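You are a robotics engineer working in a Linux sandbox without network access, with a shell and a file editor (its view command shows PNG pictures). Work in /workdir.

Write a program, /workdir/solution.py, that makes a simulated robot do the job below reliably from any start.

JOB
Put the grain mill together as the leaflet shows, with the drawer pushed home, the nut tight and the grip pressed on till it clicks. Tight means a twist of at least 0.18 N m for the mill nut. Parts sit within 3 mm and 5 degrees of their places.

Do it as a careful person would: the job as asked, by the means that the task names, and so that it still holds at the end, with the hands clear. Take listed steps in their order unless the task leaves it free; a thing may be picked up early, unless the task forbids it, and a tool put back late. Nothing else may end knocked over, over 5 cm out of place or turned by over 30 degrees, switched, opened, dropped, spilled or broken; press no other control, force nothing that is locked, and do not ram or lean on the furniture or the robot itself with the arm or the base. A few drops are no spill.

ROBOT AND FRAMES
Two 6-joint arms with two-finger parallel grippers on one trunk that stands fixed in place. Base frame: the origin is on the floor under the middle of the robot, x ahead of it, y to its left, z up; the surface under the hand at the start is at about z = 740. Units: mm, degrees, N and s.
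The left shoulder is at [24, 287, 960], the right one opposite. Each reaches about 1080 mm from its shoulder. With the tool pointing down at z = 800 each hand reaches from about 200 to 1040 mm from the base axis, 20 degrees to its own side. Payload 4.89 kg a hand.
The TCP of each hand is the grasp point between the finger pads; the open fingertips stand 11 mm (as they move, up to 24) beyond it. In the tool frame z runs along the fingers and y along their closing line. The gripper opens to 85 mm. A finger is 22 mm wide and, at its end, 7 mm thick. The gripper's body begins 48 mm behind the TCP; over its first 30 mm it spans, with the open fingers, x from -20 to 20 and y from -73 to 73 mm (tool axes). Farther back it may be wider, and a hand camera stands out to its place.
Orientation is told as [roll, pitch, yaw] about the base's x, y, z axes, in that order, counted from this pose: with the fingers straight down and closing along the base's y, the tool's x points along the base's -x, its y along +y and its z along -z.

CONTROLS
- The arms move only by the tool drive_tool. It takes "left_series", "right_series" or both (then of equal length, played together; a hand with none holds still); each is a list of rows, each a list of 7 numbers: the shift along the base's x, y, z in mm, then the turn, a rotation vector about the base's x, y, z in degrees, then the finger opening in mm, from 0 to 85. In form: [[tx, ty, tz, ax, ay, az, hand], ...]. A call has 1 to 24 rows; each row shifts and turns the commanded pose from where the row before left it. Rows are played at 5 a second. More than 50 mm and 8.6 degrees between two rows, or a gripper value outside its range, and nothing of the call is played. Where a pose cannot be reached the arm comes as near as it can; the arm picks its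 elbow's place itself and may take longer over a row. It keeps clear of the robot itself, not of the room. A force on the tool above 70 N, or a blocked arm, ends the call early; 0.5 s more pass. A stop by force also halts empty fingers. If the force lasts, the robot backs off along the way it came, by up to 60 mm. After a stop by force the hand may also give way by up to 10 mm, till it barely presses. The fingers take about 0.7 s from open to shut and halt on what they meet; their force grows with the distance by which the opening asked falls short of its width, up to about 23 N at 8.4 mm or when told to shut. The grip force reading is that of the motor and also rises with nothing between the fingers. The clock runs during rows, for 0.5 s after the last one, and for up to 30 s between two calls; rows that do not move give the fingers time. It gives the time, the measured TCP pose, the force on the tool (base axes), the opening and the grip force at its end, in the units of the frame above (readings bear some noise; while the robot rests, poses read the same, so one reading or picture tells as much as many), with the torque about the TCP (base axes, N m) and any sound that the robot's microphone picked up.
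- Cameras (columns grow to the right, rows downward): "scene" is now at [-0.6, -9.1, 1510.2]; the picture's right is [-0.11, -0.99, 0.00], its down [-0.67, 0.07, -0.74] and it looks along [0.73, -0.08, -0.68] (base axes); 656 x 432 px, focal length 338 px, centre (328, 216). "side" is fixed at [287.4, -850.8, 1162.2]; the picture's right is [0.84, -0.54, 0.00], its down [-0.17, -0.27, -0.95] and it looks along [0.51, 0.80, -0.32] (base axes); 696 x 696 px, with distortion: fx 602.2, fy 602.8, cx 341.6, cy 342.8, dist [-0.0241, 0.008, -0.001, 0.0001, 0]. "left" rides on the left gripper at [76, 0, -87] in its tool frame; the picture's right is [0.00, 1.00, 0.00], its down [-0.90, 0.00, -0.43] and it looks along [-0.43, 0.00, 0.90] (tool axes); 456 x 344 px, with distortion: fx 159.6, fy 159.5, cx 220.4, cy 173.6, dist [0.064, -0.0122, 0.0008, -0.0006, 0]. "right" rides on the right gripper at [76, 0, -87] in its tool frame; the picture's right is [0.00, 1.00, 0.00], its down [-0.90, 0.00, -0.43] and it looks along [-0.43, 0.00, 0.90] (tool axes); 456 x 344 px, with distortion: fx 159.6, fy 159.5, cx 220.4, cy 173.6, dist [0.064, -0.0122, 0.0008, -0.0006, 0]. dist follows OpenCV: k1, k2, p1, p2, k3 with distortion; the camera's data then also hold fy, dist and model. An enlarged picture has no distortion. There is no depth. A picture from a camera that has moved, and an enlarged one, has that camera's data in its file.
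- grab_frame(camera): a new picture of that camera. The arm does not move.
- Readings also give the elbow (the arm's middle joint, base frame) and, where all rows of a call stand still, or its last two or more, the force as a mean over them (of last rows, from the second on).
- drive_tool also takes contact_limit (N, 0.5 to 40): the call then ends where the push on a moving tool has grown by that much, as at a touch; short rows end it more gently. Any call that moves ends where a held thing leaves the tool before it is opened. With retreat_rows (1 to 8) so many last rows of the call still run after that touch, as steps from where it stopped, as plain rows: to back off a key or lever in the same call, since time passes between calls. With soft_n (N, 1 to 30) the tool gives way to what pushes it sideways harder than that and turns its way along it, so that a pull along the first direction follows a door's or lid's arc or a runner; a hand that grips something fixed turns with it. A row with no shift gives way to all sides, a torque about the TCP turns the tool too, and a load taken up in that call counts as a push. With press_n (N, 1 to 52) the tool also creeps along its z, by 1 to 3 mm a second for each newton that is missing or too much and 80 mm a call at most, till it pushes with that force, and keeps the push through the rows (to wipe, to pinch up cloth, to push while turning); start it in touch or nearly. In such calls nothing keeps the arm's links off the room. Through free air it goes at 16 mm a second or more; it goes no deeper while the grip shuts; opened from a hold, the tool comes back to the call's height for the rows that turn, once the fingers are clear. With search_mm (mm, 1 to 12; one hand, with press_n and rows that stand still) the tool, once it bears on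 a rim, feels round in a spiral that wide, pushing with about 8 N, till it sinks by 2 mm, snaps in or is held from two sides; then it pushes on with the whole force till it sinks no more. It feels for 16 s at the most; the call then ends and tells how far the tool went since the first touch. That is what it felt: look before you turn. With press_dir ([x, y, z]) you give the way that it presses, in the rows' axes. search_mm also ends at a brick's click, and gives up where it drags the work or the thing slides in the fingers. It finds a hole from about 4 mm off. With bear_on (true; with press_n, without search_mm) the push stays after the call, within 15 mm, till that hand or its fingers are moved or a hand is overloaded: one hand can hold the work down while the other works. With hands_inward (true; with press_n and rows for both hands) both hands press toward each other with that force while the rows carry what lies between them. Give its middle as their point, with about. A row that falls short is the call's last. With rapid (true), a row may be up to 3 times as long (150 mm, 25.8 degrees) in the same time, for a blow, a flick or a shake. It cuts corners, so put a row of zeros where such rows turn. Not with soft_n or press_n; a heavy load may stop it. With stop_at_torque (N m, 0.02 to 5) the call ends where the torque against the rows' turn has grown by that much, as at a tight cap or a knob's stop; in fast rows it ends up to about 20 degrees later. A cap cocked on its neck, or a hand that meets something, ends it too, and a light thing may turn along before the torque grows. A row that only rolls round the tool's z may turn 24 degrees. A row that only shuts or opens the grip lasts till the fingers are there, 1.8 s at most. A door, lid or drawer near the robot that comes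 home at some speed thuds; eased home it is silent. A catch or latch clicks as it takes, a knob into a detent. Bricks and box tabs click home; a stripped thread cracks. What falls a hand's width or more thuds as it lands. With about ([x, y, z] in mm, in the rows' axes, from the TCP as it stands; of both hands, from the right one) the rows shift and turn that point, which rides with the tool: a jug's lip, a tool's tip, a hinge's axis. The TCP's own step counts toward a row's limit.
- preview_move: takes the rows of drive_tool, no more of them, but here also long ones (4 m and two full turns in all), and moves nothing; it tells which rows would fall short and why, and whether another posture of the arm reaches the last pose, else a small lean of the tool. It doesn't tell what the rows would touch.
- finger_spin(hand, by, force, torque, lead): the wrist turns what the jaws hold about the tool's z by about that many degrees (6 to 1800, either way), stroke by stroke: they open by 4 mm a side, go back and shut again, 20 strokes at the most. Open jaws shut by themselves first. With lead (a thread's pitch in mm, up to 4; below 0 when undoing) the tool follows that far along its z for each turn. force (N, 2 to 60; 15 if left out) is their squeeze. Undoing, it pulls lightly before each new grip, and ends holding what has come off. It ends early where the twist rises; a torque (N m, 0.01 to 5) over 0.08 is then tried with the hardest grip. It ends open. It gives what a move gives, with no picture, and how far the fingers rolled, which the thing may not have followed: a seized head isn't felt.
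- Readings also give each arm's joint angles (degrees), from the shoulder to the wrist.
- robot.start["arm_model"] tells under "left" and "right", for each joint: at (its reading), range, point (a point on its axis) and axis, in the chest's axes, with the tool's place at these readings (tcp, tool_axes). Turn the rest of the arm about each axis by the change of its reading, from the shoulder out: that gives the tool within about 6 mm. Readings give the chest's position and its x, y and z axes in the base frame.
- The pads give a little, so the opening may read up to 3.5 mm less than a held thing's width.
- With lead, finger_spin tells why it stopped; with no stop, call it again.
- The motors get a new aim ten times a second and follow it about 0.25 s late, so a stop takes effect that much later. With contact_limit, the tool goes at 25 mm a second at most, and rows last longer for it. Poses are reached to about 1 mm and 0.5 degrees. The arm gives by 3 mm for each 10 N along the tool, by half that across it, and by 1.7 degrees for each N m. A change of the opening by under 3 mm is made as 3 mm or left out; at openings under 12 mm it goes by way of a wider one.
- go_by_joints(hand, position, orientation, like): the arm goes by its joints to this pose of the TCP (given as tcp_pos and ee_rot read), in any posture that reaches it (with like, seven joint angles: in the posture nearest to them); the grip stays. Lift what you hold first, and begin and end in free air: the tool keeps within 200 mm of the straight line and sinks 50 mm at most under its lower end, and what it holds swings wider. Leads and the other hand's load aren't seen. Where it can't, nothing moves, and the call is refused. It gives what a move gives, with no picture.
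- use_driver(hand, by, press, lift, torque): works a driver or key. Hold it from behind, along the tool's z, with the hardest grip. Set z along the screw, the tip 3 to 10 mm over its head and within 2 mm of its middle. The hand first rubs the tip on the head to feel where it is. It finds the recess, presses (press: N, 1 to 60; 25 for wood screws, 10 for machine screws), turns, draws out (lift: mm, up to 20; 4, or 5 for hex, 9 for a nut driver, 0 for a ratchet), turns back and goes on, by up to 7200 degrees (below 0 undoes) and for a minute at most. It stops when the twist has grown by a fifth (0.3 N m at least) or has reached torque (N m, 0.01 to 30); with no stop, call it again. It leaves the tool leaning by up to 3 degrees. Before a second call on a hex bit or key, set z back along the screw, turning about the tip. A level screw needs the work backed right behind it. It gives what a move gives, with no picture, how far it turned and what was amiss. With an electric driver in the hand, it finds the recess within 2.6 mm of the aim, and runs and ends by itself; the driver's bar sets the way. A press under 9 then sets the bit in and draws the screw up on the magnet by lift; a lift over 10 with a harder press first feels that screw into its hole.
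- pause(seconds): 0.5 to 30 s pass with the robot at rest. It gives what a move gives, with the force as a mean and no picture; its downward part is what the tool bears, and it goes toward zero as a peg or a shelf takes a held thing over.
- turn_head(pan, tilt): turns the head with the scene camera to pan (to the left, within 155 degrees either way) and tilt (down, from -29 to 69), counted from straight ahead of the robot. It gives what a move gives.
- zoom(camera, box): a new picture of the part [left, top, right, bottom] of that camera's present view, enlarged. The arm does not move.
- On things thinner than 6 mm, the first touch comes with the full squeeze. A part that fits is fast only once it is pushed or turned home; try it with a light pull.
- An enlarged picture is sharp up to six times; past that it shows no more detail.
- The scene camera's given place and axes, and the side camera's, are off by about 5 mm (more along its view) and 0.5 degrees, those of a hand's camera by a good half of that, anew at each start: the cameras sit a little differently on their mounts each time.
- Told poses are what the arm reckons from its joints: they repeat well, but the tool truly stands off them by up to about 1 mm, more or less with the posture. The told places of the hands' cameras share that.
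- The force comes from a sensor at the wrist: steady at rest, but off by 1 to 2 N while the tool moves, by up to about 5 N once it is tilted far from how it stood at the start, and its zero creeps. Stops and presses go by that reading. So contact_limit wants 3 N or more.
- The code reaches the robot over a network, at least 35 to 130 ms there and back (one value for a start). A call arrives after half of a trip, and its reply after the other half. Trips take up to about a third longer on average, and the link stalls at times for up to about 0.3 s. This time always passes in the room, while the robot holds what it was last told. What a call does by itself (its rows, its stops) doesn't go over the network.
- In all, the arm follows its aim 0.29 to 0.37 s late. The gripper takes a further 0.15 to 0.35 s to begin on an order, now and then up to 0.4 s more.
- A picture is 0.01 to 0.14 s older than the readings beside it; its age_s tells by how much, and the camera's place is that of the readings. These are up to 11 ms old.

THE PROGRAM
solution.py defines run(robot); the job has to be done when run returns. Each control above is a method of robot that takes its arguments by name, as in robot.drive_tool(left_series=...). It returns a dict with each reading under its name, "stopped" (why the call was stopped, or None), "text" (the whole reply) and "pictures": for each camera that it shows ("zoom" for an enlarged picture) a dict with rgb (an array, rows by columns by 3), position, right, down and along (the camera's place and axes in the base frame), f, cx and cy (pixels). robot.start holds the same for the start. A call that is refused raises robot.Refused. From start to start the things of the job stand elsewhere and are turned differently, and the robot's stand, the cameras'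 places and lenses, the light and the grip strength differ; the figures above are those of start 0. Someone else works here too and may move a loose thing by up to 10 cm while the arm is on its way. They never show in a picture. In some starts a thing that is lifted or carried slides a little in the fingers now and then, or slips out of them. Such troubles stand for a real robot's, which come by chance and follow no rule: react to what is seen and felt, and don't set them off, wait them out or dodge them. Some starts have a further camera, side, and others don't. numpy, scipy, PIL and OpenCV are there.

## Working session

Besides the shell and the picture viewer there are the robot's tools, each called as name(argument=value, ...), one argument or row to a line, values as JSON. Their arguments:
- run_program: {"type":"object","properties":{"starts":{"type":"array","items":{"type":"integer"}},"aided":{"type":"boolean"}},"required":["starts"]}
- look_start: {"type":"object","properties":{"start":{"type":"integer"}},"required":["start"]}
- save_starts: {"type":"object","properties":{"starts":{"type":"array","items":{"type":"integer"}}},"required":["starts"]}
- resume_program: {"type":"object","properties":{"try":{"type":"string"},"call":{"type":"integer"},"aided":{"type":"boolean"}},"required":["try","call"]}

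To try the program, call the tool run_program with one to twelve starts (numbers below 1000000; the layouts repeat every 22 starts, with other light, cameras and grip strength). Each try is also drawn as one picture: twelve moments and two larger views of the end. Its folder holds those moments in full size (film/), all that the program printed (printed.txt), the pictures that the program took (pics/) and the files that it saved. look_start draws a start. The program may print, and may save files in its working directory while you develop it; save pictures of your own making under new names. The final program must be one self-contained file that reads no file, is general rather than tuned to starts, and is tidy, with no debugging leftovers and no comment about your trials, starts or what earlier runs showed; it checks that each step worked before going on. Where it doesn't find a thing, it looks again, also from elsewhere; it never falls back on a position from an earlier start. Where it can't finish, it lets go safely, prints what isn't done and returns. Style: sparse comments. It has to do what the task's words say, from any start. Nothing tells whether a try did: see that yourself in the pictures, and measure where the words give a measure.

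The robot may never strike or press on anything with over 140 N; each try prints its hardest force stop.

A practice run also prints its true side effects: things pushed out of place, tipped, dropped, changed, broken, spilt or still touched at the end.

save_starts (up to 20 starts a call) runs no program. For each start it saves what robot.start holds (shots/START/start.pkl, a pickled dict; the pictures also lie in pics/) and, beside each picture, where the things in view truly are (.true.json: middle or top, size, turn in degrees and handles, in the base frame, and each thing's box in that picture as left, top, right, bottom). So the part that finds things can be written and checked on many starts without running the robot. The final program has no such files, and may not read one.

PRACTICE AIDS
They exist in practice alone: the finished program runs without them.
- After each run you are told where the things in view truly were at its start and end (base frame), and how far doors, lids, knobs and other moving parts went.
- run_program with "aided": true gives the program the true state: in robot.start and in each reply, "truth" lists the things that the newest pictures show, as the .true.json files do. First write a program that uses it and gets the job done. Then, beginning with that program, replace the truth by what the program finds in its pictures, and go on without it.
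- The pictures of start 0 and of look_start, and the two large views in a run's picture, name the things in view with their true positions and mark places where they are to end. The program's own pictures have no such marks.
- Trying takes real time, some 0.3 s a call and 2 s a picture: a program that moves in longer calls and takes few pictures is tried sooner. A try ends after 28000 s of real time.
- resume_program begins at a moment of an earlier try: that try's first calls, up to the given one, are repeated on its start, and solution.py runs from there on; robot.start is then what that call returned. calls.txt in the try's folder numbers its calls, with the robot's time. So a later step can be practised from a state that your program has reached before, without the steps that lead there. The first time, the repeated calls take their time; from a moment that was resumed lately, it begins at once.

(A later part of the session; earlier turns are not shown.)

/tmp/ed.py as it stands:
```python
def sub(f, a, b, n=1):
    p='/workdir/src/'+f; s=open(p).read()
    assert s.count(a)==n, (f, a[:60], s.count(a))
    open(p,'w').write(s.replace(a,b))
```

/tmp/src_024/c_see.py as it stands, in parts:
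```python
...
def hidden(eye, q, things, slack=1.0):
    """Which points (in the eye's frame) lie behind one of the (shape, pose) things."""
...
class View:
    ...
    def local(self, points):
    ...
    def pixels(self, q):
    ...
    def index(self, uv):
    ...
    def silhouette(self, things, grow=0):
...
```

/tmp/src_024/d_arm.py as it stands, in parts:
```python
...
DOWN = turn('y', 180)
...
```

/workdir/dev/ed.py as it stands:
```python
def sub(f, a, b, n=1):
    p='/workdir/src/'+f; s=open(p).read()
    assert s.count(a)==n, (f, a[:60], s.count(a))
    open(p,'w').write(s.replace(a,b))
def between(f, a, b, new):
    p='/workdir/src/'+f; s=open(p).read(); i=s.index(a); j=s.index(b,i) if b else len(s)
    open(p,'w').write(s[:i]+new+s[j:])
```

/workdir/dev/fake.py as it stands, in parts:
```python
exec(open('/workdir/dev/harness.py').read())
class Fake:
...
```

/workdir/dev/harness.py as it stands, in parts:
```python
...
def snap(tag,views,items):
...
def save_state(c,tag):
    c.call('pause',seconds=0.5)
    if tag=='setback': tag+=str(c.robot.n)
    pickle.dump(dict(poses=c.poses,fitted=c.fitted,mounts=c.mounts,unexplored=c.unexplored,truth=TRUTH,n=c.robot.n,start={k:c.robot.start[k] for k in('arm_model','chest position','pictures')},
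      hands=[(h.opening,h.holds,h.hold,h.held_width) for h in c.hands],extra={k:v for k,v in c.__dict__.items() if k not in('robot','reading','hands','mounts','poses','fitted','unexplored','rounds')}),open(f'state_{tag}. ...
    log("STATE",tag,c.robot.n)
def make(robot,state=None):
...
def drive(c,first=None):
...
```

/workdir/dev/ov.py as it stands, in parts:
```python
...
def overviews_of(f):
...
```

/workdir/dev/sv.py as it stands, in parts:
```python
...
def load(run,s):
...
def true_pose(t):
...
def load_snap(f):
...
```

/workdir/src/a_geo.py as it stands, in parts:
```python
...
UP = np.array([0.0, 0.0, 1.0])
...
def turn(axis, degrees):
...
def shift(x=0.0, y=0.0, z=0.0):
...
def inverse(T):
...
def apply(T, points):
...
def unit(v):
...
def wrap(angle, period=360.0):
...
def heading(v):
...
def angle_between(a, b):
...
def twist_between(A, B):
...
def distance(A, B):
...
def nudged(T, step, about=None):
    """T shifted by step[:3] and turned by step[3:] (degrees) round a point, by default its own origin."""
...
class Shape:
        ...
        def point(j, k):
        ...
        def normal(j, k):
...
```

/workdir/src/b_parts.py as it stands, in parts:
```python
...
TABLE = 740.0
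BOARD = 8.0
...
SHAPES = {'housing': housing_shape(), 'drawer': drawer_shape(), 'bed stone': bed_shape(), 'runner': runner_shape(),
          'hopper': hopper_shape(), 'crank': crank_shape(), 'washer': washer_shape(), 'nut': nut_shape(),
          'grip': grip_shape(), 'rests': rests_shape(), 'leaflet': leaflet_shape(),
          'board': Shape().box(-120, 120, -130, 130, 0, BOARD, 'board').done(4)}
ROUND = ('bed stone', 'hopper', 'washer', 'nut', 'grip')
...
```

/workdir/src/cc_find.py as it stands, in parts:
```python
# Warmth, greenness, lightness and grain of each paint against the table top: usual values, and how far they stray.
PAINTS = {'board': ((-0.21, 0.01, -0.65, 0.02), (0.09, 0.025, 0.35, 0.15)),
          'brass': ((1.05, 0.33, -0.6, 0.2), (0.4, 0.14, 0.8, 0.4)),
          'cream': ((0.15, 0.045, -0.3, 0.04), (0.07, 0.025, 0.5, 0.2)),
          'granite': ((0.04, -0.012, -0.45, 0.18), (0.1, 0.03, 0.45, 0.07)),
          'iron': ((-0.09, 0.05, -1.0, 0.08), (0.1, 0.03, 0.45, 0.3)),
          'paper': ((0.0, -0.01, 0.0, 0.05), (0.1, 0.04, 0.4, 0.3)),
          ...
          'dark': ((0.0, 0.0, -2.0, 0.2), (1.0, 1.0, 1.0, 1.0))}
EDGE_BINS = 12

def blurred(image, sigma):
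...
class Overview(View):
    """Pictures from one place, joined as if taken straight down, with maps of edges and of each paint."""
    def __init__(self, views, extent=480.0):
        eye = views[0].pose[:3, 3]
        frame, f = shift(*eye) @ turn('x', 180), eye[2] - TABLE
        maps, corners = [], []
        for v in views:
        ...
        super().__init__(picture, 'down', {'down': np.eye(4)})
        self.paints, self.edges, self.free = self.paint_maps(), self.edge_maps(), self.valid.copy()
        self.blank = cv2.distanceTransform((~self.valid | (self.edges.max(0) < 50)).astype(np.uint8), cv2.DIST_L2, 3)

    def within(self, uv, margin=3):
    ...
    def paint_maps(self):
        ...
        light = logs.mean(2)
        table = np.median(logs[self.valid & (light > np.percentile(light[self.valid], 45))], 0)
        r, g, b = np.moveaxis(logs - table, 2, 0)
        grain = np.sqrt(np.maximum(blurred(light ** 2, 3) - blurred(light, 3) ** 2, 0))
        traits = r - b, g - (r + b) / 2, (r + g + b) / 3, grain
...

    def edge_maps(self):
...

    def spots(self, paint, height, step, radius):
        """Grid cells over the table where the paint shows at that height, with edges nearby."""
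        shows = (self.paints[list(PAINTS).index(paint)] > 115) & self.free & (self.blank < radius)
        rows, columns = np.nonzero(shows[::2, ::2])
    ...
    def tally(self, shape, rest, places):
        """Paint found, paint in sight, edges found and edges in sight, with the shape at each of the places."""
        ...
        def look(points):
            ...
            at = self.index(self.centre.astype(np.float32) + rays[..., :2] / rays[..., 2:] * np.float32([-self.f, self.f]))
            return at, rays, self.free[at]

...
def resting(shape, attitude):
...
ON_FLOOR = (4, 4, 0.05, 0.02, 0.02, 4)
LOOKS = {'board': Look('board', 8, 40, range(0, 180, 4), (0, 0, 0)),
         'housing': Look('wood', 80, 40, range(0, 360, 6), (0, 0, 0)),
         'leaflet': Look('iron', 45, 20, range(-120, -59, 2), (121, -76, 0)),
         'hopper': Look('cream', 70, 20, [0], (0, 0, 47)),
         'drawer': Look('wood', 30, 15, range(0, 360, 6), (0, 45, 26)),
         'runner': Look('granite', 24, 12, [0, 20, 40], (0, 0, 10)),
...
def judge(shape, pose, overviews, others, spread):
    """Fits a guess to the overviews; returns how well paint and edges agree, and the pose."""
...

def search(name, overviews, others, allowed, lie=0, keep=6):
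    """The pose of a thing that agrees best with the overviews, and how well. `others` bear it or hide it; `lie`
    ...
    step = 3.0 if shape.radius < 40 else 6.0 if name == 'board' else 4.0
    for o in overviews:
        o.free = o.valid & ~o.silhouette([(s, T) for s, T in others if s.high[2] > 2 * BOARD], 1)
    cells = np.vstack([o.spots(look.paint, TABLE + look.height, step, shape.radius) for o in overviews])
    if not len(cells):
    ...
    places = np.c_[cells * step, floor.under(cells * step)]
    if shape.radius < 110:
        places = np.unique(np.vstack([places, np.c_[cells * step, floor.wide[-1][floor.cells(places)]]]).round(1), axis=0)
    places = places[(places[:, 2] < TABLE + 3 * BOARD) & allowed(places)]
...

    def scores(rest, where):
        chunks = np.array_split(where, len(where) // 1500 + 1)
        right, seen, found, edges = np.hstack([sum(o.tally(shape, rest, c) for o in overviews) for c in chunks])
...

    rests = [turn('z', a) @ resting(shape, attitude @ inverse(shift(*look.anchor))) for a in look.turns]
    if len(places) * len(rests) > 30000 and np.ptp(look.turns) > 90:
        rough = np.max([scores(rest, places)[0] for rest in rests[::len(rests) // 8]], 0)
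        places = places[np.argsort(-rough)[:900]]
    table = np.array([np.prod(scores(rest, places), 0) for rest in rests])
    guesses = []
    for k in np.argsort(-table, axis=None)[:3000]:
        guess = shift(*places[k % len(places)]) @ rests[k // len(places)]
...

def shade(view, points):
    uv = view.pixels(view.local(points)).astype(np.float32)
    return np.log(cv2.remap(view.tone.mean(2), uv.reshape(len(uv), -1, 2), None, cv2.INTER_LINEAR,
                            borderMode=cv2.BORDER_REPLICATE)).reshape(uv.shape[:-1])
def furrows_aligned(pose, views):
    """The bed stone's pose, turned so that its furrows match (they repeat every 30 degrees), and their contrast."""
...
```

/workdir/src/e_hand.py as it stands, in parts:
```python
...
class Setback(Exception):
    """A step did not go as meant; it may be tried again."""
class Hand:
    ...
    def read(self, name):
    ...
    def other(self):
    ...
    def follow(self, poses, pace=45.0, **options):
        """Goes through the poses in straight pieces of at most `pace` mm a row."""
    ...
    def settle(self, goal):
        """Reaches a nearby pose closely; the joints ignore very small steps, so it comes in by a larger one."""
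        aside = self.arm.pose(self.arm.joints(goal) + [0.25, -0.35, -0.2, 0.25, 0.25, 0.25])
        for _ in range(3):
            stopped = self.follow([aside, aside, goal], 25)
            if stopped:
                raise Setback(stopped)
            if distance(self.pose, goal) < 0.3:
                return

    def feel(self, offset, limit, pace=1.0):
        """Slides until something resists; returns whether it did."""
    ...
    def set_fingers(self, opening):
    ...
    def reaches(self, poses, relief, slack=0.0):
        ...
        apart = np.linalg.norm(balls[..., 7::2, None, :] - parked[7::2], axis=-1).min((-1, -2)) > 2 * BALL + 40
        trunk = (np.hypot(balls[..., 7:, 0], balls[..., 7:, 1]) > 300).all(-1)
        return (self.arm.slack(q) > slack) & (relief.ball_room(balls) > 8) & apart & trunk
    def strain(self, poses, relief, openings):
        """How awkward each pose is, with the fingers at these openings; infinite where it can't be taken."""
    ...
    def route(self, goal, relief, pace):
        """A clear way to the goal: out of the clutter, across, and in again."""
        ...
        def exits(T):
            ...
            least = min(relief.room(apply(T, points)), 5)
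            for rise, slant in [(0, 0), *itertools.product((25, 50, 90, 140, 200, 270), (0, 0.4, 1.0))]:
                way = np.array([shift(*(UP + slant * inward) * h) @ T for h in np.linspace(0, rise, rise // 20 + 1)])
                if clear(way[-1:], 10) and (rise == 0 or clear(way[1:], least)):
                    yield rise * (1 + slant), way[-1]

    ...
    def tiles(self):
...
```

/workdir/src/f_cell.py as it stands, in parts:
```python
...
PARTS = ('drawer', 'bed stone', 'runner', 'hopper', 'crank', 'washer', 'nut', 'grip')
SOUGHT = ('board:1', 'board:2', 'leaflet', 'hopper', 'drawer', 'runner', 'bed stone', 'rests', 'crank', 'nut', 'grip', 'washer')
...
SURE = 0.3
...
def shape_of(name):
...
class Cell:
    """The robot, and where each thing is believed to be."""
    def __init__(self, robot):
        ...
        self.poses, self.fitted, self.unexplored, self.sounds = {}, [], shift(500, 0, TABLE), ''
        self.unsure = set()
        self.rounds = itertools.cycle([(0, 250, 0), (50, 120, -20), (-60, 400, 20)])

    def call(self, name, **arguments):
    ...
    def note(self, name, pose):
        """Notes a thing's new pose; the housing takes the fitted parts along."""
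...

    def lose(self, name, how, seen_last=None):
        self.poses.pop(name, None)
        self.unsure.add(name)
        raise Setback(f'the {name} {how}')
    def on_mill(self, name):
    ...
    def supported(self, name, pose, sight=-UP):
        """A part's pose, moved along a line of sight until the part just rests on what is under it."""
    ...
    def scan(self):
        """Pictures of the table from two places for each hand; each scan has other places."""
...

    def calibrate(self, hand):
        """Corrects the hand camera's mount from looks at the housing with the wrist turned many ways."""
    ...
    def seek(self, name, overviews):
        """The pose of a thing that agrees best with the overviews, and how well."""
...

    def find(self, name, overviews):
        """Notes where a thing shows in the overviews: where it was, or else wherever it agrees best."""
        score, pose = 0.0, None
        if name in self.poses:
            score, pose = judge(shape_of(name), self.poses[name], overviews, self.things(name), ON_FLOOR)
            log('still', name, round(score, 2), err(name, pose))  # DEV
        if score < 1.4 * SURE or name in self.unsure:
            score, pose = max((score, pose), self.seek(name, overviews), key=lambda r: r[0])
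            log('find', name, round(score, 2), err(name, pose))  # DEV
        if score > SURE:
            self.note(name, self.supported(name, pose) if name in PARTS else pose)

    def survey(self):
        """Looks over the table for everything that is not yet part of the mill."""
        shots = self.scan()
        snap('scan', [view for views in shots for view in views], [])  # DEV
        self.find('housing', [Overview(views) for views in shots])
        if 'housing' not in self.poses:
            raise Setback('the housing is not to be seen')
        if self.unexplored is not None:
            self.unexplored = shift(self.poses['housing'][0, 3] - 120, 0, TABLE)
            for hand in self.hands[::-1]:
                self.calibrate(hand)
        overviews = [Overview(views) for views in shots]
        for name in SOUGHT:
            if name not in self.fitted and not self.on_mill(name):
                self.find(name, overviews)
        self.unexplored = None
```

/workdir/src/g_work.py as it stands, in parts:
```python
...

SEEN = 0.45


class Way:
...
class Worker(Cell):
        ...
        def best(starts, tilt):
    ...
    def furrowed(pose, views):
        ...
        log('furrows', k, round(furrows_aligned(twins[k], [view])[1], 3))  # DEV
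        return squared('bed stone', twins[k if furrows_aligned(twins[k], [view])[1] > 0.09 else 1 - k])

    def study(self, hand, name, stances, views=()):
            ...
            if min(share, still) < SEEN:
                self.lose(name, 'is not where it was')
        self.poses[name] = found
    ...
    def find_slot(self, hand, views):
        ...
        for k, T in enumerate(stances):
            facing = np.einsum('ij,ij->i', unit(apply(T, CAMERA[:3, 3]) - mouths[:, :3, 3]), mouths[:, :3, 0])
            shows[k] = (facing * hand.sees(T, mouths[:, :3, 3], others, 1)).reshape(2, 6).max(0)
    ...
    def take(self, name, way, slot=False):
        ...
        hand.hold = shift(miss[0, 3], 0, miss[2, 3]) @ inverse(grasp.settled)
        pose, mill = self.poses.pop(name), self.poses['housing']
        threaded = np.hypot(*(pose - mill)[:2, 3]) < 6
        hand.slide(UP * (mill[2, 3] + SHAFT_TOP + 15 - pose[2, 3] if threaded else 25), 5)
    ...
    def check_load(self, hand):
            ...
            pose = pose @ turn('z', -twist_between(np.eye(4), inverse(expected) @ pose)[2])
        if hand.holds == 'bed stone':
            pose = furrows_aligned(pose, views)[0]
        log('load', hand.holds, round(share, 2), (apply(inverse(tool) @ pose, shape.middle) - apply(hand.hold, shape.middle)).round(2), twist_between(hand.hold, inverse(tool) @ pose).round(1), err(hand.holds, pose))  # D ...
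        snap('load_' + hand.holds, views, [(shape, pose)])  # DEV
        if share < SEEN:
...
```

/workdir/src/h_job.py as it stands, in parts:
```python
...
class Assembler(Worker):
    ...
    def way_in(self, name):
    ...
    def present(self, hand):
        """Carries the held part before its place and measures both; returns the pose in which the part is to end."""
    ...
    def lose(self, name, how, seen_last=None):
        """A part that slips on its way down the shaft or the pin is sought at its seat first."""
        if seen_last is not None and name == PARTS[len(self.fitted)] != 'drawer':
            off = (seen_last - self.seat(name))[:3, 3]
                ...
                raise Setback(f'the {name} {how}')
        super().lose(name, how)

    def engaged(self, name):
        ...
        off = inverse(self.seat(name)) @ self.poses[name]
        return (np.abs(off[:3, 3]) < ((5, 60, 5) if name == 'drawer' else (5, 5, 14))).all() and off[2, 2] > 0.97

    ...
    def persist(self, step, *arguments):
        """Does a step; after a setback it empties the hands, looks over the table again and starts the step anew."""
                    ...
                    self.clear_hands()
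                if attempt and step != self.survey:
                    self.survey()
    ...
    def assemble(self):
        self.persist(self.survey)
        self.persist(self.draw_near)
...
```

View /tmp/a.png

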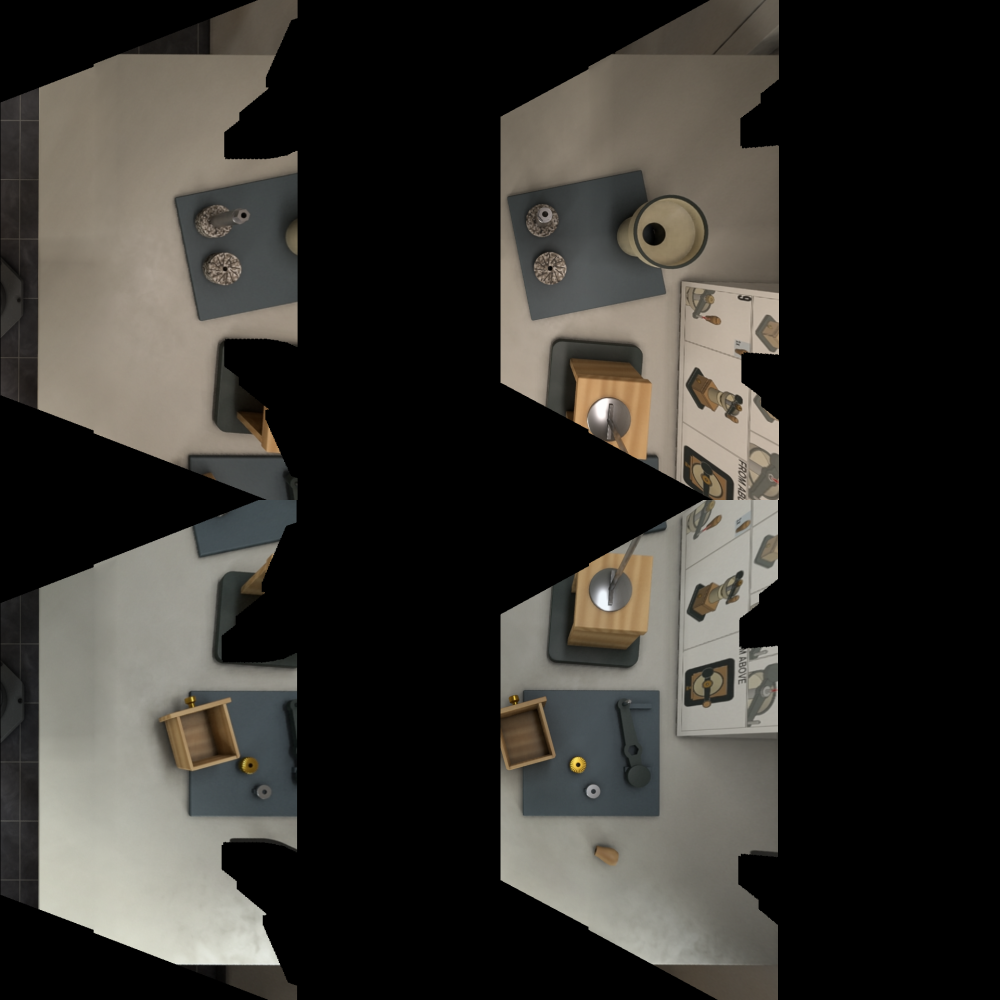

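```bash
cd /workdir; export OMP_NUM_THREADS=1; python - <<'E'
import sys; sys.path.insert(0,'dev')
from ed import *
sub('e_hand.py',"> 300).all(-1)","> 300 + 20 * min(slack, 0)).all(-1)")
sub('e_hand.py',"(0, 0.4, 1.0))]:","(0, 0.4, 1.0, -0.7))]:")
sub('e_hand.py',"yield rise * (1 + slant), way[-1]","yield rise * (1 + abs(slant)), way[-1]")
sub('g_work.py',"""        if hand.holds == 'bed stone':
            pose = furrows_aligned(pose, views)[0]
""","""        if hand.holds == 'bed stone':
            aligned, contrast = furrows_aligned(pose, views)
            pose = aligned if contrast > FURROWS_SHOW else pose
""")
sub('g_work.py',"[1] > 0.09 else","[1] > FURROWS_SHOW else")
sub('g_work.py',"SEEN = 0.45\n","SEEN = 0.45\nFURROWS_SHOW = 0.09\n")
sub('h_job.py',"""        for _ in range(3):
            end, back = self.present(hand), self.way_in('drawer').back
            goal = shift(z=2.2) @ end @ inverse(hand.hold)
            hand.settle(shift(*back) @ goal)
            hand.feel(-back, 5, 3)
            if distance(hand.pose, goal) < 12:""","""        for side in (0, 1.3, -1.3):
            end, back = self.present(hand), self.way_in('drawer').back
            goal = end @ shift(side, 0, 2.2) @ inverse(hand.hold)
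            hand.settle(shift(*back) @ goal)
            hand.feel(-back, 6, 3)
            if distance(hand.pose, goal) < 18:""")
sub('h_job.py',"((5, 60, 5) if name","((5, 66, 5) if name")
E
cat > dev/t_paint.py <<'E'
exec(open('/workdir/dev/ov.py').read())
# traits of each part's paint at its true pose, per scan
def traits(o):
    logs=np.log(blurred(o.rgb,1.0)+4); light=logs.mean(2)
    table=np.median(logs[o.valid&(light>np.percentile(light[o.valid],45))],0)
    r,g,b=np.moveaxis(logs-table,2,0); grain=np.sqrt(np.maximum(blurred(light**2,3)-blurred(light,3)**2,0))
    return np.stack([r-b,g-(r+b)/2,(r+g+b)/3,grain],-1),table
name=sys.argv[1]; paint=sys.argv[2]
for f in sys.argv[3:]:
    S,O=overviews_of(f); t=[t for k,t in S['truth'].items() if TRUE.get(k)==name][0]; T=true_pose(t); s=SHAPES[name]
    for k,o in enumerate(O):
        q=o.local(apply(T,s.skin)); n=s.normals[s.skin_face]@T[:3,:3].T; area=-np.einsum('ij,ij->i',unit(q),n@o.pose[:3,:3])
        i=np.flatnonzero((area>0.1)&o.within(o.pixels(q))&(s.paint[s.skin_face]==paint)); i=i[~hidden(o.pose,q[i],[(s,T)])]
        if len(i)<100: continue
        tr,table=traits(o); at=o.index(o.pixels(q[i]))
        print(f[-31:-14],k,np.median(tr[at],0).round(2),np.exp(table).round(),round(o.paints[list(PAINTS).index(paint)][at].mean()/255,2))
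E
python dev/t_paint.py hopper cream runs/02[56]_start*/snap_001_scan.pkl
```

```text
ns/025_start0/sna 0 [ 0.12  0.04 -0.39  0.11] [159. 150. 136.] 0.45
ns/025_start0/sna 1 [ 0.14  0.04 -0.16  0.09] [166. 155. 136.] 0.55
ns/025_start1/sna 0 [ 0.13  0.04 -0.42  0.1 ] [152. 149. 134.] 0.5
ns/025_start1/sna 1 [ 0.14  0.06 -0.23  0.06] [163. 154. 137.] 0.55
ns/025_start2/sna 0 [ 0.12  0.05 -0.75  0.08] [151. 153. 149.] 0.51
ns/025_start2/sna 1 [ 0.08  0.05 -0.22  0.12] [166. 163. 157.] 0.39
ns/025_start3/sna 1 [ 0.12  0.04 -0.28  0.12] [191. 187. 169.] 0.45
ns/025_start4/sna 0 [ 0.03  0.04 -0.52  0.09] [174. 179. 162.] 0.21
ns/025_start4/sna 1 [ 0.12  0.03 -0.09  0.11] [178. 180. 156.] 0.39
ns/025_start5/sna 1 [ 0.05  0.01 -0.16  0.11] [147. 144. 122.] 0.22
s/026_start10/sna 0 [ 0.07  0.05 -0.65  0.09] [137. 133. 126.] 0.34
s/026_start10/sna 1 [ 0.09  0.03 -0.09  0.11] [138. 130. 116.] 0.39
s/026_start24/sna 0 [ 0.12  0.05 -0.77  0.13] [142. 137. 126.] 0.38
s/026_start24/sna 1 [ 0.08  0.05 -0.23  0.12] [140. 131. 118.] 0.34
ns/026_start6/sna 0 [ 0.13  0.05 -0.42  0.11] [134. 124. 110.] 0.54
ns/026_start6/sna 1 [ 0.12  0.04 -0.04  0.13] [129. 117. 102.] 0.49
ns/026_start7/sna 0 [ 0.03  0.04 -0.26  0.13] [182. 175. 157.] 0.23
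ns/026_start7/sna 1 [ 0.1   0.05 -0.18  0.13] [194. 182. 157.] 0.45
ns/026_start8/sna 1 [ 0.05  0.02 -0.14  0.12] [147. 133. 109.] 0.22
ns/026_start9/sna 0 [ 0.09  0.04 -0.39  0.09] [147. 143. 129.] 0.38
ns/026_start9/sna 1 [ 0.13  0.05 -0.18  0.08] [148. 142. 128.] 0.59
```

```bash
cd /workdir; export OMP_NUM_THREADS=1; nproc; cat > dev/t_paint2.py <<'E'
exec(open('/workdir/dev/ov.py').read())
from multiprocessing import Pool
def traits(o,local):
    logs=np.log(blurred(o.rgb,1.0)+4); light=logs.mean(2)
    table=np.median(logs[o.valid&(light>np.percentile(light[o.valid],45))],0)
    if local:
        bare=(o.valid&(o.blank>25)&(np.abs(light-table.mean())<0.4))[::4,::4].astype(np.float32)
        near=(blurred((logs[::4,::4]-table)*bare[...,None],local))/(blurred(bare,local)+0.01)[...,None]
        table=table+cv2.resize(near,light.shape[::-1])
    r,g,b=np.moveaxis(logs-table,2,0); grain=np.sqrt(np.maximum(blurred(light**2,3)-blurred(light,3)**2,0))
    return np.stack([r-b,g-(r+b)/2,(r+g+b)/3,grain],-1)
def one(f):
    S,O=overviews_of(f); out=[]
    items=[(TRUE[k],true_pose(t)) for k,t in S['truth'].items() if k in TRUE and t['tilt']<3 and TRUE[k] not in('leaflet','crank','grip')]
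    items=[(n,shift(z=TABLE-T[2,3])@T if n=='board' else T) for n,T in items]
    things=[(SHAPES[n],T) for n,T in items]
    for o in O:
        trs=[traits(o,l) for l in (0,15,30)]
        for n,T in items:
            s=SHAPES[n]
            for paint in set(s.paint):
                q=o.local(apply(T,s.skin)); nn=s.normals[s.skin_face]@T[:3,:3].T; area=-np.einsum('ij,ij->i',unit(q),nn@o.pose[:3,:3])
                i=np.flatnonzero((area>0.3)&o.within(o.pixels(q))&(s.paint[s.skin_face]==paint)); i=i[~hidden(o.pose,q[i],things)]
                if len(i)<60: continue
                at=o.index(o.pixels(q[i])); out.append((n,str(paint),[np.median(t[at],0) for t in trs]))
    return out
fs=sorted(glob.glob('/workdir/runs/02[456]_start*/snap_001_scan.pkl'))
with Pool(4) as p: R=sum(p.map(one,fs),[])
np.set_printoptions(suppress=True,precision=3,linewidth=200)
for key in sorted({r[:2] for r in R},key=lambda k:k[::-1]):
    A=np.array([r[2] for r in R if r[:2]==key]); print(key,len(A),PAINTS[key[1]][0]); print('   ',*[f'{A[:,k].mean(0)}±{A[:,k].std(0)[:3]}' for k in (0,1,2)])
E
python dev/t_paint2.py
```

```text
1
('board', 'board') 114 (-0.21, 0.01, -0.65, 0.02)
    [-0.206  0.011 -0.645  0.043]±[0.048 0.011 0.118] [-0.187  0.011 -0.619  0.043]±[0.056 0.007 0.15 ] [-0.194  0.011 -0.625  0.043]±[0.04  0.006 0.118]
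('nut', 'brass') 28 (1.05, 0.33, -0.6, 0.2)
    [ 1.025  0.327 -0.604  0.255]±[0.129 0.028 0.221] [ 1.034  0.326 -0.607  0.255]±[0.138 0.029 0.21 ] [ 1.036  0.326 -0.613  0.255]±[0.138 0.03  0.22 ]
('hopper', 'cream') 31 (0.15, 0.045, -0.3, 0.04)
    [ 0.106  0.042 -0.278  0.082]±[0.038 0.01  0.222] [ 0.127  0.044 -0.222  0.082]±[0.04  0.006 0.253] [ 0.128  0.044 -0.205  0.082]±[0.041 0.005 0.257]
('bed stone', 'granite') 38 (0.04, -0.012, -0.45, 0.18)
    [ 0.037 -0.011 -0.352  0.174]±[0.035 0.011 0.101] [ 0.067 -0.008 -0.355  0.174]±[0.05  0.005 0.145] [ 0.063 -0.008 -0.343  0.174]±[0.028 0.004 0.115]
('runner', 'granite') 35 (0.04, -0.012, -0.45, 0.18)
    [ 0.    -0.012 -0.561  0.185]±[0.033 0.011 0.092] [ 0.03  -0.01  -0.5    0.185]±[0.028 0.005 0.119] [ 0.028 -0.01  -0.483  0.185]±[0.022 0.005 0.117]
('hopper', 'iron') 18 (-0.09, 0.05, -1.0, 0.08)
    [-0.061  0.035 -0.606  0.248]±[0.075 0.012 0.178] [-0.022  0.038 -0.535  0.248]±[0.066 0.007 0.173] [-0.027  0.038 -0.505  0.248]±[0.068 0.008 0.168]
('housing', 'iron') 72 (-0.09, 0.05, -1.0, 0.08)
    [-0.067  0.036 -1.018  0.126]±[0.048 0.014 0.14 ] [-0.057  0.036 -1.034  0.126]±[0.034 0.009 0.113] [-0.055  0.036 -1.023  0.126]±[0.034 0.009 0.124]
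('housing', 'steel') 27 (-0.06, -0.01, -0.2, 0.2)
    [-0.066 -0.017 -0.258  0.113]±[0.052 0.015 0.113] [-0.06  -0.017 -0.275  0.113]±[0.045 0.013 0.098] [-0.044 -0.016 -0.28   0.113]±[0.027 0.008 0.089]
('runner', 'steel') 17 (-0.06, -0.01, -0.2, 0.2)
    [-0.034 -0.005 -0.664  0.12 ]±[0.032 0.004 0.067] [-0.023 -0.007 -0.627  0.12 ]±[0.029 0.005 0.07 ] [-0.025 -0.007 -0.618  0.12 ]±[0.024 0.005 0.05 ]
('washer', 'steel') 39 (-0.06, -0.01, -0.2, 0.2)
    [-0.058 -0.012 -0.219  0.268]±[0.038 0.009 0.362] [-0.052 -0.013 -0.193  0.268]±[0.027 0.009 0.344] [-0.047 -0.013 -0.205  0.268]±[0.031 0.009 0.36 ]
('drawer', 'wood') 51 (0.48, 0.04, -0.4, 0.08)
    [ 0.491  0.05  -0.654  0.106]±[0.059 0.015 0.127] [ 0.488  0.049 -0.655  0.106]±[0.058 0.016 0.135] [ 0.494  0.048 -0.663  0.106]±[0.055 0.016 0.155]
('housing', 'wood') 58 (0.48, 0.04, -0.4, 0.08)
    [ 0.473  0.053 -0.472  0.081]±[0.06  0.013 0.295] [ 0.479  0.054 -0.495  0.081]±[0.051 0.011 0.293] [ 0.487  0.054 -0.483  0.081]±[0.052 0.01  0.296]
```

```bash
cd /workdir; export OMP_NUM_THREADS=1; cp -r src dev/src_027; python - <<'E'
import sys; sys.path.insert(0,'dev')
from ed import *
between('cc_find.py',"PAINTS = {","EDGE_BINS = 12","""PAINTS = {'board': ((-0.2, 0.01, -0.63, 0.03), (0.09, 0.025, 0.35, 0.15)),
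          'brass': ((1.05, 0.33, -0.6, 0.2), (0.4, 0.14, 0.8, 0.4)),
          'cream': ((0.125, 0.045, -0.3, 0.07), (0.08, 0.022, 0.5, 0.2)),
          'granite': ((0.045, -0.01, -0.45, 0.18), (0.1, 0.03, 0.45, 0.07)),
          'iron': ((-0.07, 0.043, -1.0, 0.1), (0.1, 0.025, 0.45, 0.3)),
          'paper': ((0.0, -0.01, 0.0, 0.05), (0.1, 0.04, 0.4, 0.3)),
          'steel': ((-0.05, -0.01, -0.3, 0.2), (0.1, 0.03, 0.7, 0.25)),
          'wood': ((0.48, 0.05, -0.5, 0.08), (0.16, 0.06, 0.7, 0.3)),
          'dark': ((0.0, 0.0, -2.0, 0.2), (1.0, 1.0, 1.0, 1.0))}
""")
sub('cc_find.py',"""        self.paints, self.edges, self.free = self.paint_maps(), self.edge_maps(), self.valid.copy()
        self.blank = cv2.distanceTransform((~self.valid | (self.edges.max(0) < 50)).astype(np.uint8), cv2.DIST_L2, 3)
""","""        self.edges = self.edge_maps()
        self.blank = cv2.distanceTransform((~self.valid | (self.edges.max(0) < 50)).astype(np.uint8), cv2.DIST_L2, 3)
        self.paints, self.cover = self.paint_maps(), None
""")
sub('cc_find.py',"""        r, g, b = np.moveaxis(logs - table, 2, 0)
""","""        bare = (self.valid & (self.blank > 25) & (np.abs(light - table.mean()) < 0.4))[::4, ::4]
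        cast = blurred((logs[::4, ::4] - table) * bare[..., None], 30) / (blurred(bare, 30) + 0.01)[..., None]
        r, g, b = np.moveaxis(logs - table - cv2.resize(cast, light.shape[::-1]), 2, 0)
""")
sub('cc_find.py',"""    def spots(self, paint""","""    def screen(self, things, paint):
        \"\"\"Notes how high the known things stand at each pixel: endlessly high where they could pass for the paint.\"\"\"
        eye, cover = self.pose[:3, 3], np.where(self.valid, -np.inf, np.inf).astype(np.float32)
        for shape, pose in things:
            tris, normals = apply(pose, shape.tris), shape.normals @ pose[:3, :3].T
            depth = np.einsum('ij,ij->i', normals, eye - tris[:, 0])
            corners, faces = np.round(self.pixels(self.local(tris))).astype(np.int32), np.full(cover.shape, -1, np.int32)
            for k in sorted(np.flatnonzero(depth > 0), key=tris[..., 2].max(1).__getitem__):
                cv2.fillConvexPoly(faces, corners[k], int(k))
            at = np.nonzero(faces >= 0)
            k, rays = faces[at], np.c_[(self.centre - np.c_[at[::-1]]) / self.f * [1, -1], np.ones(len(at[0]))]
            height = eye[2] - depth[k] / np.maximum((normals[k] * rays).sum(1), 1e-3)
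            height = np.clip(height, tris[k, :, 2].min(1), tris[k, :, 2].max(1))
            cover[at] = np.maximum(cover[at], np.where(np.isin(shape.paint, (paint, 'paper'))[k], np.inf, height))
        self.cover = cv2.dilate(cover, np.ones((3, 3), np.uint8))

    def spots(self, paint""")
sub('cc_find.py',"> 115) & self.free & (self.blank < radius)","> 100) & (self.cover < TABLE) & (self.blank < radius)")
sub('cc_find.py',"return at, rays, self.free[at]","return at, rays, rays[..., 2] + np.float32(self.pose[2, 3]) > self.cover[at]")
sub('cc_find.py',"""def search(name""","""def screened(overviews, others, paint):
    for o in overviews:
        o.screen([(shape, pose) for shape, pose in others if shape.high[2] > 2 * BOARD], paint)


def agreement(shape, rest, places, overviews):
    \"\"\"How well the paint and how well the edges agree, with the shape at each of the places.\"\"\"
    chunks = np.array_split(places, len(places) // 1500 + 1)
    right, seen, found, edges = np.hstack([sum(o.tally(shape, rest, c) for o in overviews) for c in chunks])
    return np.sqrt(right / (seen + 0.1)), found / (edges + 0.1)


def best_guesses(shape, rests, places, overviews, keep):
    \"\"\"Those pairs of a turn and a place that agree best with the overviews and differ from each other.\"\"\"
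    table = np.array([np.prod(agreement(shape, rest, places, overviews), 0) for rest in rests])
    guesses = []
    for k in np.argsort(-table, axis=None)[:3000]:
        guess = shift(*places[k % len(places)]) @ rests[k // len(places)]
        if all(distance(guess, T) > 7 or np.linalg.norm(twist_between(guess, T)) > 45 for T in guesses):
            guesses.append(guess)
            if len(guesses) == keep:
                break
    return guesses


def search(name""")
sub('cc_find.py',"""    for o in overviews:
        o.free = o.valid & ~o.silhouette([(s, T) for s, T in others if s.high[2] > 2 * BOARD], 1)
""","""    screened(overviews, others, look.paint)
""")
between('cc_find.py',"""
    def scores(rest, where):""","    if shape.radius < 110:\n        for start","""    rests = [turn('z', a) @ resting(shape, attitude @ inverse(shift(*look.anchor))) for a in look.turns]
    if len(places) * len(rests) > 30000 and np.ptp(look.turns) > 90:
        rough = np.max([agreement(shape, rest, places, overviews)[0] for rest in rests[::len(rests) // 8]], 0)
        places = places[np.argsort(-rough)[:900]]
    guesses = best_guesses(shape, rests, places, overviews, 6)
    score, pose = max((judge(shape, T, overviews, others, ON_FLOOR) for T in guesses), key=lambda r: r[0])
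""")
sub('cc_find.py',"allowed, lie=0, keep=6):","allowed, lie=0):")
sub('cc_find.py',"""def shade(view""","""def rummage(name, overviews, others, near):
    \"\"\"Like `search`, for a part near a point that may lie any way up, also on or against other things.\"\"\"
    shape, look, rng = SHAPES[name], LOOKS[name], np.random.default_rng(0)
    screened(overviews, others, look.paint)
    grid = np.moveaxis(np.mgrid[-220:221:4, -220:221:4, 2:210:4], 0, -1).reshape(-1, 3) + (*near[:2], TABLE)
    shown, seen, size = 0, 0, min(shape.radius, 20 if name == 'crank' else 50)
    for o in overviews:
        at = o.index(o.pixels(o.local(grid)))
        paint = blurred(o.paints[list(PAINTS).index(look.paint)] * (o.cover < np.inf) * (o.blank < size), size / 2.5)
        shown, seen = shown + paint[at] * (grid[:, 2] > o.cover[at]), seen + (grid[:, 2] > o.cover[at])
    grid, places = grid[np.argsort(-shown / (seen + 1))[:20000]], []
    while len(grid) and len(places) < 60:
        places.append(grid[0])
        grid = grid[np.linalg.norm(grid - grid[0], axis=1) > size / 2]
    places = np.array(places)
    overviews = sorted(overviews, key=lambda o: -o.within(o.pixels(o.local(places))).sum())[:5]
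    spins = Rotation.random(300 if name in (*ROUND, 'runner') else 2500, 0).as_rotvec(degrees=True)
    rests = [nudged(np.eye(4), np.r_[0, 0, 0, spin]) @ inverse(shift(*look.anchor)) for spin in spins]
    guesses, cube = best_guesses(shape, rests, places, overviews, 24), np.array([*itertools.product((-1, 0, 1), repeat=3)])
    for scale in (1, 0.7, 0.45, 0.3):
        for k, T in enumerate(guesses):
            middle = apply(T, shape.middle)
            rests = [shift(*-middle) @ nudged(T, np.r_[0, 0, 0, spin * scale], middle) for spin in [(0, 0, 0)] * np.ones((1, 3)).T.T]
    return None


def shade(view""")
between('cc_find.py',"    guesses, cube = best_guesses","\n\ndef shade(view","""    guesses, cube = best_guesses(shape, rests, places, overviews, 24), np.array([*itertools.product((-1, 0, 1), repeat=3)])
    for scale, keep in ((1, 16), (0.7, 12), (0.45, 8), (0.3, 6)):
        for k, T in enumerate(guesses):
            middle, spins = apply(T, shape.middle), np.vstack([np.zeros(3), rng.normal(0, 9 * scale, (20, 3))])
            rests = [shift(*-middle) @ nudged(T, np.r_[0, 0, 0, spin], middle) for spin in spins]
            guesses[k] = best_guesses(shape, rests, middle + cube * scale * (2 + size / 6), overviews, 1)[0]
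        guesses = sorted(guesses, key=lambda T: -np.prod(agreement(shape, T, np.zeros((1, 3)), overviews)))[:keep]
    return max((judge(shape, T, overviews, others, (4, 4, 4, 5, 5, 5)) for T in guesses), key=lambda r: r[0])
""")
E
cat > dev/t_find2.py <<'E'
exec(open('/workdir/dev/ov.py').read())
def log(*a): pass
def err(*a): return ''
for f in sys.argv[1:]:
    S,V=load_snap(f); st=pickle.load(open(os.path.dirname(f)+'/state_before_drawer.pkl','rb'))
    for v in V: v.mounts=st['mounts']
    t0=time.time(); O=[Overview(V[i:i+4]) for i in range(0,16,4)]
    c=Cell.__new__(Cell); c.poses={}; c.fitted=[]; c.unsure=set(); c.lost={}; line=[]
    for key in ('housing',)+SOUGHT:
        n=key.split(':')[0]; sc,T=c.seek(key,O)
        if sc<SURE: line.append(f'{key}:NONE {sc:.2f}'); continue
        c.poses[key]=T; m=apply(T,SHAPES[n].middle)
        tr=[t_ for k,t_ in S['truth'].items() if TRUE.get(k)==n or (n=='rests' and k=='crank board')]
        if not tr: continue
        t_=min(tr,key=lambda t:np.linalg.norm(t['centre']-m))
        if n in('board','rests'): m=np.r_[T[:2,3],t_['centre'][2]]
        e=np.linalg.norm(t_['centre']-m)
        ey=wrap(heading(T[:3,0])-t_['yaw'],180 if n in('board','housing') else 360) if n in('board','leaflet','drawer','crank','rests','housing') else 0
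        line.append(f"{key[:3]} {sc*100:.0f}"+(f" BAD{np.round(m-t_['centre']).astype(int)}{ey:.0f}" if e>5 or abs(ey)>5 else ''))
    print(f[5:16],f'{time.time()-t0:.0f}s',' '.join(line),flush=True)
E
timeout 570 python dev/t_find2.py runs/026_start{8,6,7,9,10,24}/snap_001_scan.pkl runs/025_start*/snap_001_scan.pkl
```

```text
026_start8/ 43s hou 54 boa 60 boa 47 lea 55 hop 57 dra 61 run 60 bed 60 res 45 cra 39 nut 56 gri 77 was 62
026_start6/ 45s hou 50 boa 52 boa 49 hop 57 dra 59 run 61 bed 51 res 36 cra 43 nut 64 gri 65 was 65
026_start7/ 44s hou 52 boa 60 boa 49 lea 56 hop 51 dra 55 run 59 bed 59 res 42 cra 43 nut 54 gri 53 was 67
026_start9/ 51s hou 54 boa 61 boa 53 lea 56 hop 60 dra 63 run 53 bed 44 res 34 cra 49 nut 58 gri 67 was 66
026_start10 52s hou 52 boa 51 boa 49 lea 52 hop 55 dra 59 run 51 bed 56 res 57 cra 40 BAD[  5   0 -10]-2 nut 67 gri 75 was 72
026_start24 51s hou 45 boa 53 boa 43 lea 57 hop 56 dra 51 run 52 bed 59 res 40 cra 38 nut 69 gri 73 was 49
025_start0/ 51s hou 61 boa 61 boa 46 lea 66 hop 52 dra 70 run 51 bed 53 res 39 cra 54 nut 68 gri 70 was 75
025_start1/ 49s hou 62 boa 54 boa 58 lea 57 hop 58 dra 61 run 54 bed 58 res 62 cra 47 BAD[ 5 -3 -8]-0 nut 59 BAD[ 4 -2 -6]0 gri 67 was 71
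025_start2/ 48s hou 55 boa 60 boa 52 lea 58 hop 58 dra 58 run 50 bed 59 res 41 cra 46 nut 64 gri 75 was 61
025_start3/ 49s hou 62 boa 59 boa 51 lea 58 hop 60 dra 67 run 55 bed 59 res 37 cra 61 nut 61 gri 71 was 70
025_start4/ 52s hou 58 boa 58 boa 51 lea 59 hop 50 dra 61 run 54 bed 55 res 46 cra 55 nut 67 gri 73 was 68
```

```bash
cd /workdir; export OMP_NUM_THREADS=1; python - <<'E'
import sys; sys.path.insert(0,'dev')
from ed import *
sub('f_cell.py',"        self.unsure = set()\n","        self.unsure, self.lost = set(), {}\n")
sub('f_cell.py',"""    def lose(self, name, how, seen_last=None):
        self.poses.pop(name, None)
""","""    def lose(self, name, how, seen_last):
        self.poses.pop(name, None)
        self.lost.setdefault(name, seen_last[:3, 3])
""")
sub('f_cell.py',"""    def calibrate(self""","""    def circle(self, point):
        \"\"\"Overviews of a place from four sides.\"\"\"
        overviews, relief = [], self.relief()
        for spin in next(self.rounds)[2] + np.array([45, 135, -135, -45]):
            T = shift(*point[:2], 1075) @ turn('z', spin) @ shift(-54) @ DOWN
            costs = [hand.strain(T[None], relief, [85])[0] + hand.parked for hand in self.hands]
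            if np.isfinite(min(costs)):
                hand = self.hands[np.argmin(costs)]
                hand.travel(T)
                views = hand.tiles()
                self.devviews += views  # DEV
                overviews.append(Overview(views))
        return overviews

    def calibrate(self""")
between('f_cell.py',"    def find(self",None,'''    def find(self, name, overviews):
        """Notes where a thing shows in the overviews: where it was, or else wherever it agrees best."""
        score, pose = 0.0, None
        if name in self.poses:
            score, pose = judge(shape_of(name), self.poses[name], overviews, self.things(name), ON_FLOOR)
            log('still', name, round(score, 2), err(name, pose))  # DEV
        if score < 1.4 * SURE or name in self.unsure:
            score, pose = max((score, pose), self.seek(name, overviews), key=lambda r: r[0])
            log('find', name, round(score, 2), err(name, pose))  # DEV
        if score < 1.8 * SURE and name in self.lost:
            overviews, others = overviews + self.circle(self.lost[name]), self.things(name)
            snap('circle_' + name, self.devviews, []); pickle.dump((name, self.lost[name], dict(self.poses)), open(f"rummage_{STATE['n']:03d}.pkl", 'wb'))  # DEV
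            results = [self.seek(name, overviews), rummage(name, overviews, others, self.lost[name])]
            for s_, p_ in results: log('rummage', name, round(s_, 2), err(name, p_), p_ is not None and round(angle_between(p_[:3, 2], UP)))  # DEV
            score, pose = max(results, key=lambda r: r[0])
        if score > SURE:
            self.note(name, self.supported(name, pose) if name in PARTS else pose)

    def take_stock(self, shots, names):
        overviews = [Overview(views) for views in shots]
        self.devviews = [view for views in shots for view in views]; snap('scan', self.devviews, [])  # DEV
        for name in sorted(names, key=lambda name: name in self.lost):
            self.find(name, overviews)
        if 'housing' not in self.poses:
            raise Setback('the housing is not to be seen')

    def explore(self):
        """The first look over the table; until it is done, the arms keep above whatever may stand there."""
        shots = self.scan()
        self.take_stock(shots, ['housing'])
        self.unexplored = shift(self.poses['housing'][0, 3] - 120, 0, TABLE)
        for hand in self.hands[::-1]:
            self.calibrate(hand)
        self.take_stock(shots, SOUGHT)
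        for _ in range(2):
            missing = [name for name in SOUGHT if name not in self.poses]
            if set(missing) - {'rests'}:
                self.take_stock(self.scan(), missing)
        self.unexplored = None

    def survey(self):
        """Looks over the table again for everything that is not yet part of the mill."""
        self.take_stock(self.scan(), ['housing'] + [name for name in SOUGHT if name not in self.fitted and not self.on_mill(name)])
''')
sub('g_work.py',"self.lose(name, 'is not where it was')","self.lose(name, 'is not where it was', self.poses[name])")
sub('g_work.py',"        pose, mill = self.poses.pop(name), self.poses['housing']\n","        self.lost.pop(name, None)\n        pose, mill = self.poses.pop(name), self.poses['housing']\n")
sub('h_job.py',"def lose(self, name, how, seen_last=None):","def lose(self, name, how, seen_last):")
sub('h_job.py',"if seen_last is not None and name == PARTS","if name == PARTS")
sub('h_job.py',"super().lose(name, how)","super().lose(name, how, seen_last)")
sub('h_job.py',"if attempt and step != self.survey:","if attempt and step != self.explore:")
sub('h_job.py',"self.persist(self.survey)","self.persist(self.explore)")
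E
python - <<'E'
p='/workdir/dev/harness.py'; s=open(p).read()
s=s.replace("('robot','reading','hands','mounts','poses','fitted','unexplored','rounds')","('robot','reading','hands','mounts','poses','fitted','unexplored','rounds','devviews')")
s+='''

def inject(c,names,seed=0):
    """drops each named part once on its way to the mill"""
    rng=np.random.default_rng(seed+int(abs(c.hands[0].pose[0,3])*10)); todo={n:rng.choice([0,0,0,1,2]) for n in names}; plain=Hand.travel
    def travel(self,goal):
        n=self.holds
        if n in todo and goal[2,3]>TABLE+(60 if n=='drawer' else 170):
            if todo[n]: todo[n]-=1
            else:
                del todo[n]
                if not self.other.parked: self.other.travel(self.other.home)
                way=self.route(goal,c.relief(),30); k=rng.integers(len(way)//3,len(way)+1); self.follow(way[:max(k,1)],30)
                at=self.pose@self.hold; self.holds=None; self.set_fingers(self.width+16); c.call('pause',seconds=2)
                log('INJECT',n,at[:3,3].round(),'mill',c.poses['housing'][:3,3].round()); c.lose(n,'was dropped on purpose',at)
        return plain(self,goal)
    Hand.travel=travel
    return c
'''
open(p,'w').write(s)
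E
cat > solution.py <<'E'
exec(open('/workdir/dev/harness.py').read())
def run(robot):
    drive(inject(make(robot),PARTS))
E
cat dev/lg.sh
```

```text
#!/bin/bash
# lg.sh run start from-pattern [n]
grep -v -E "feel|^ *[0-9.]+ (still|tip|notch)|^ +[A-Za-z~^]|^<run" /workdir/runs/$1_start$2/log.txt | awk -v p="$3" 'f||$0~p{f=1;print}' | cut -c1-${5:-150} | head -${4:-60}
```

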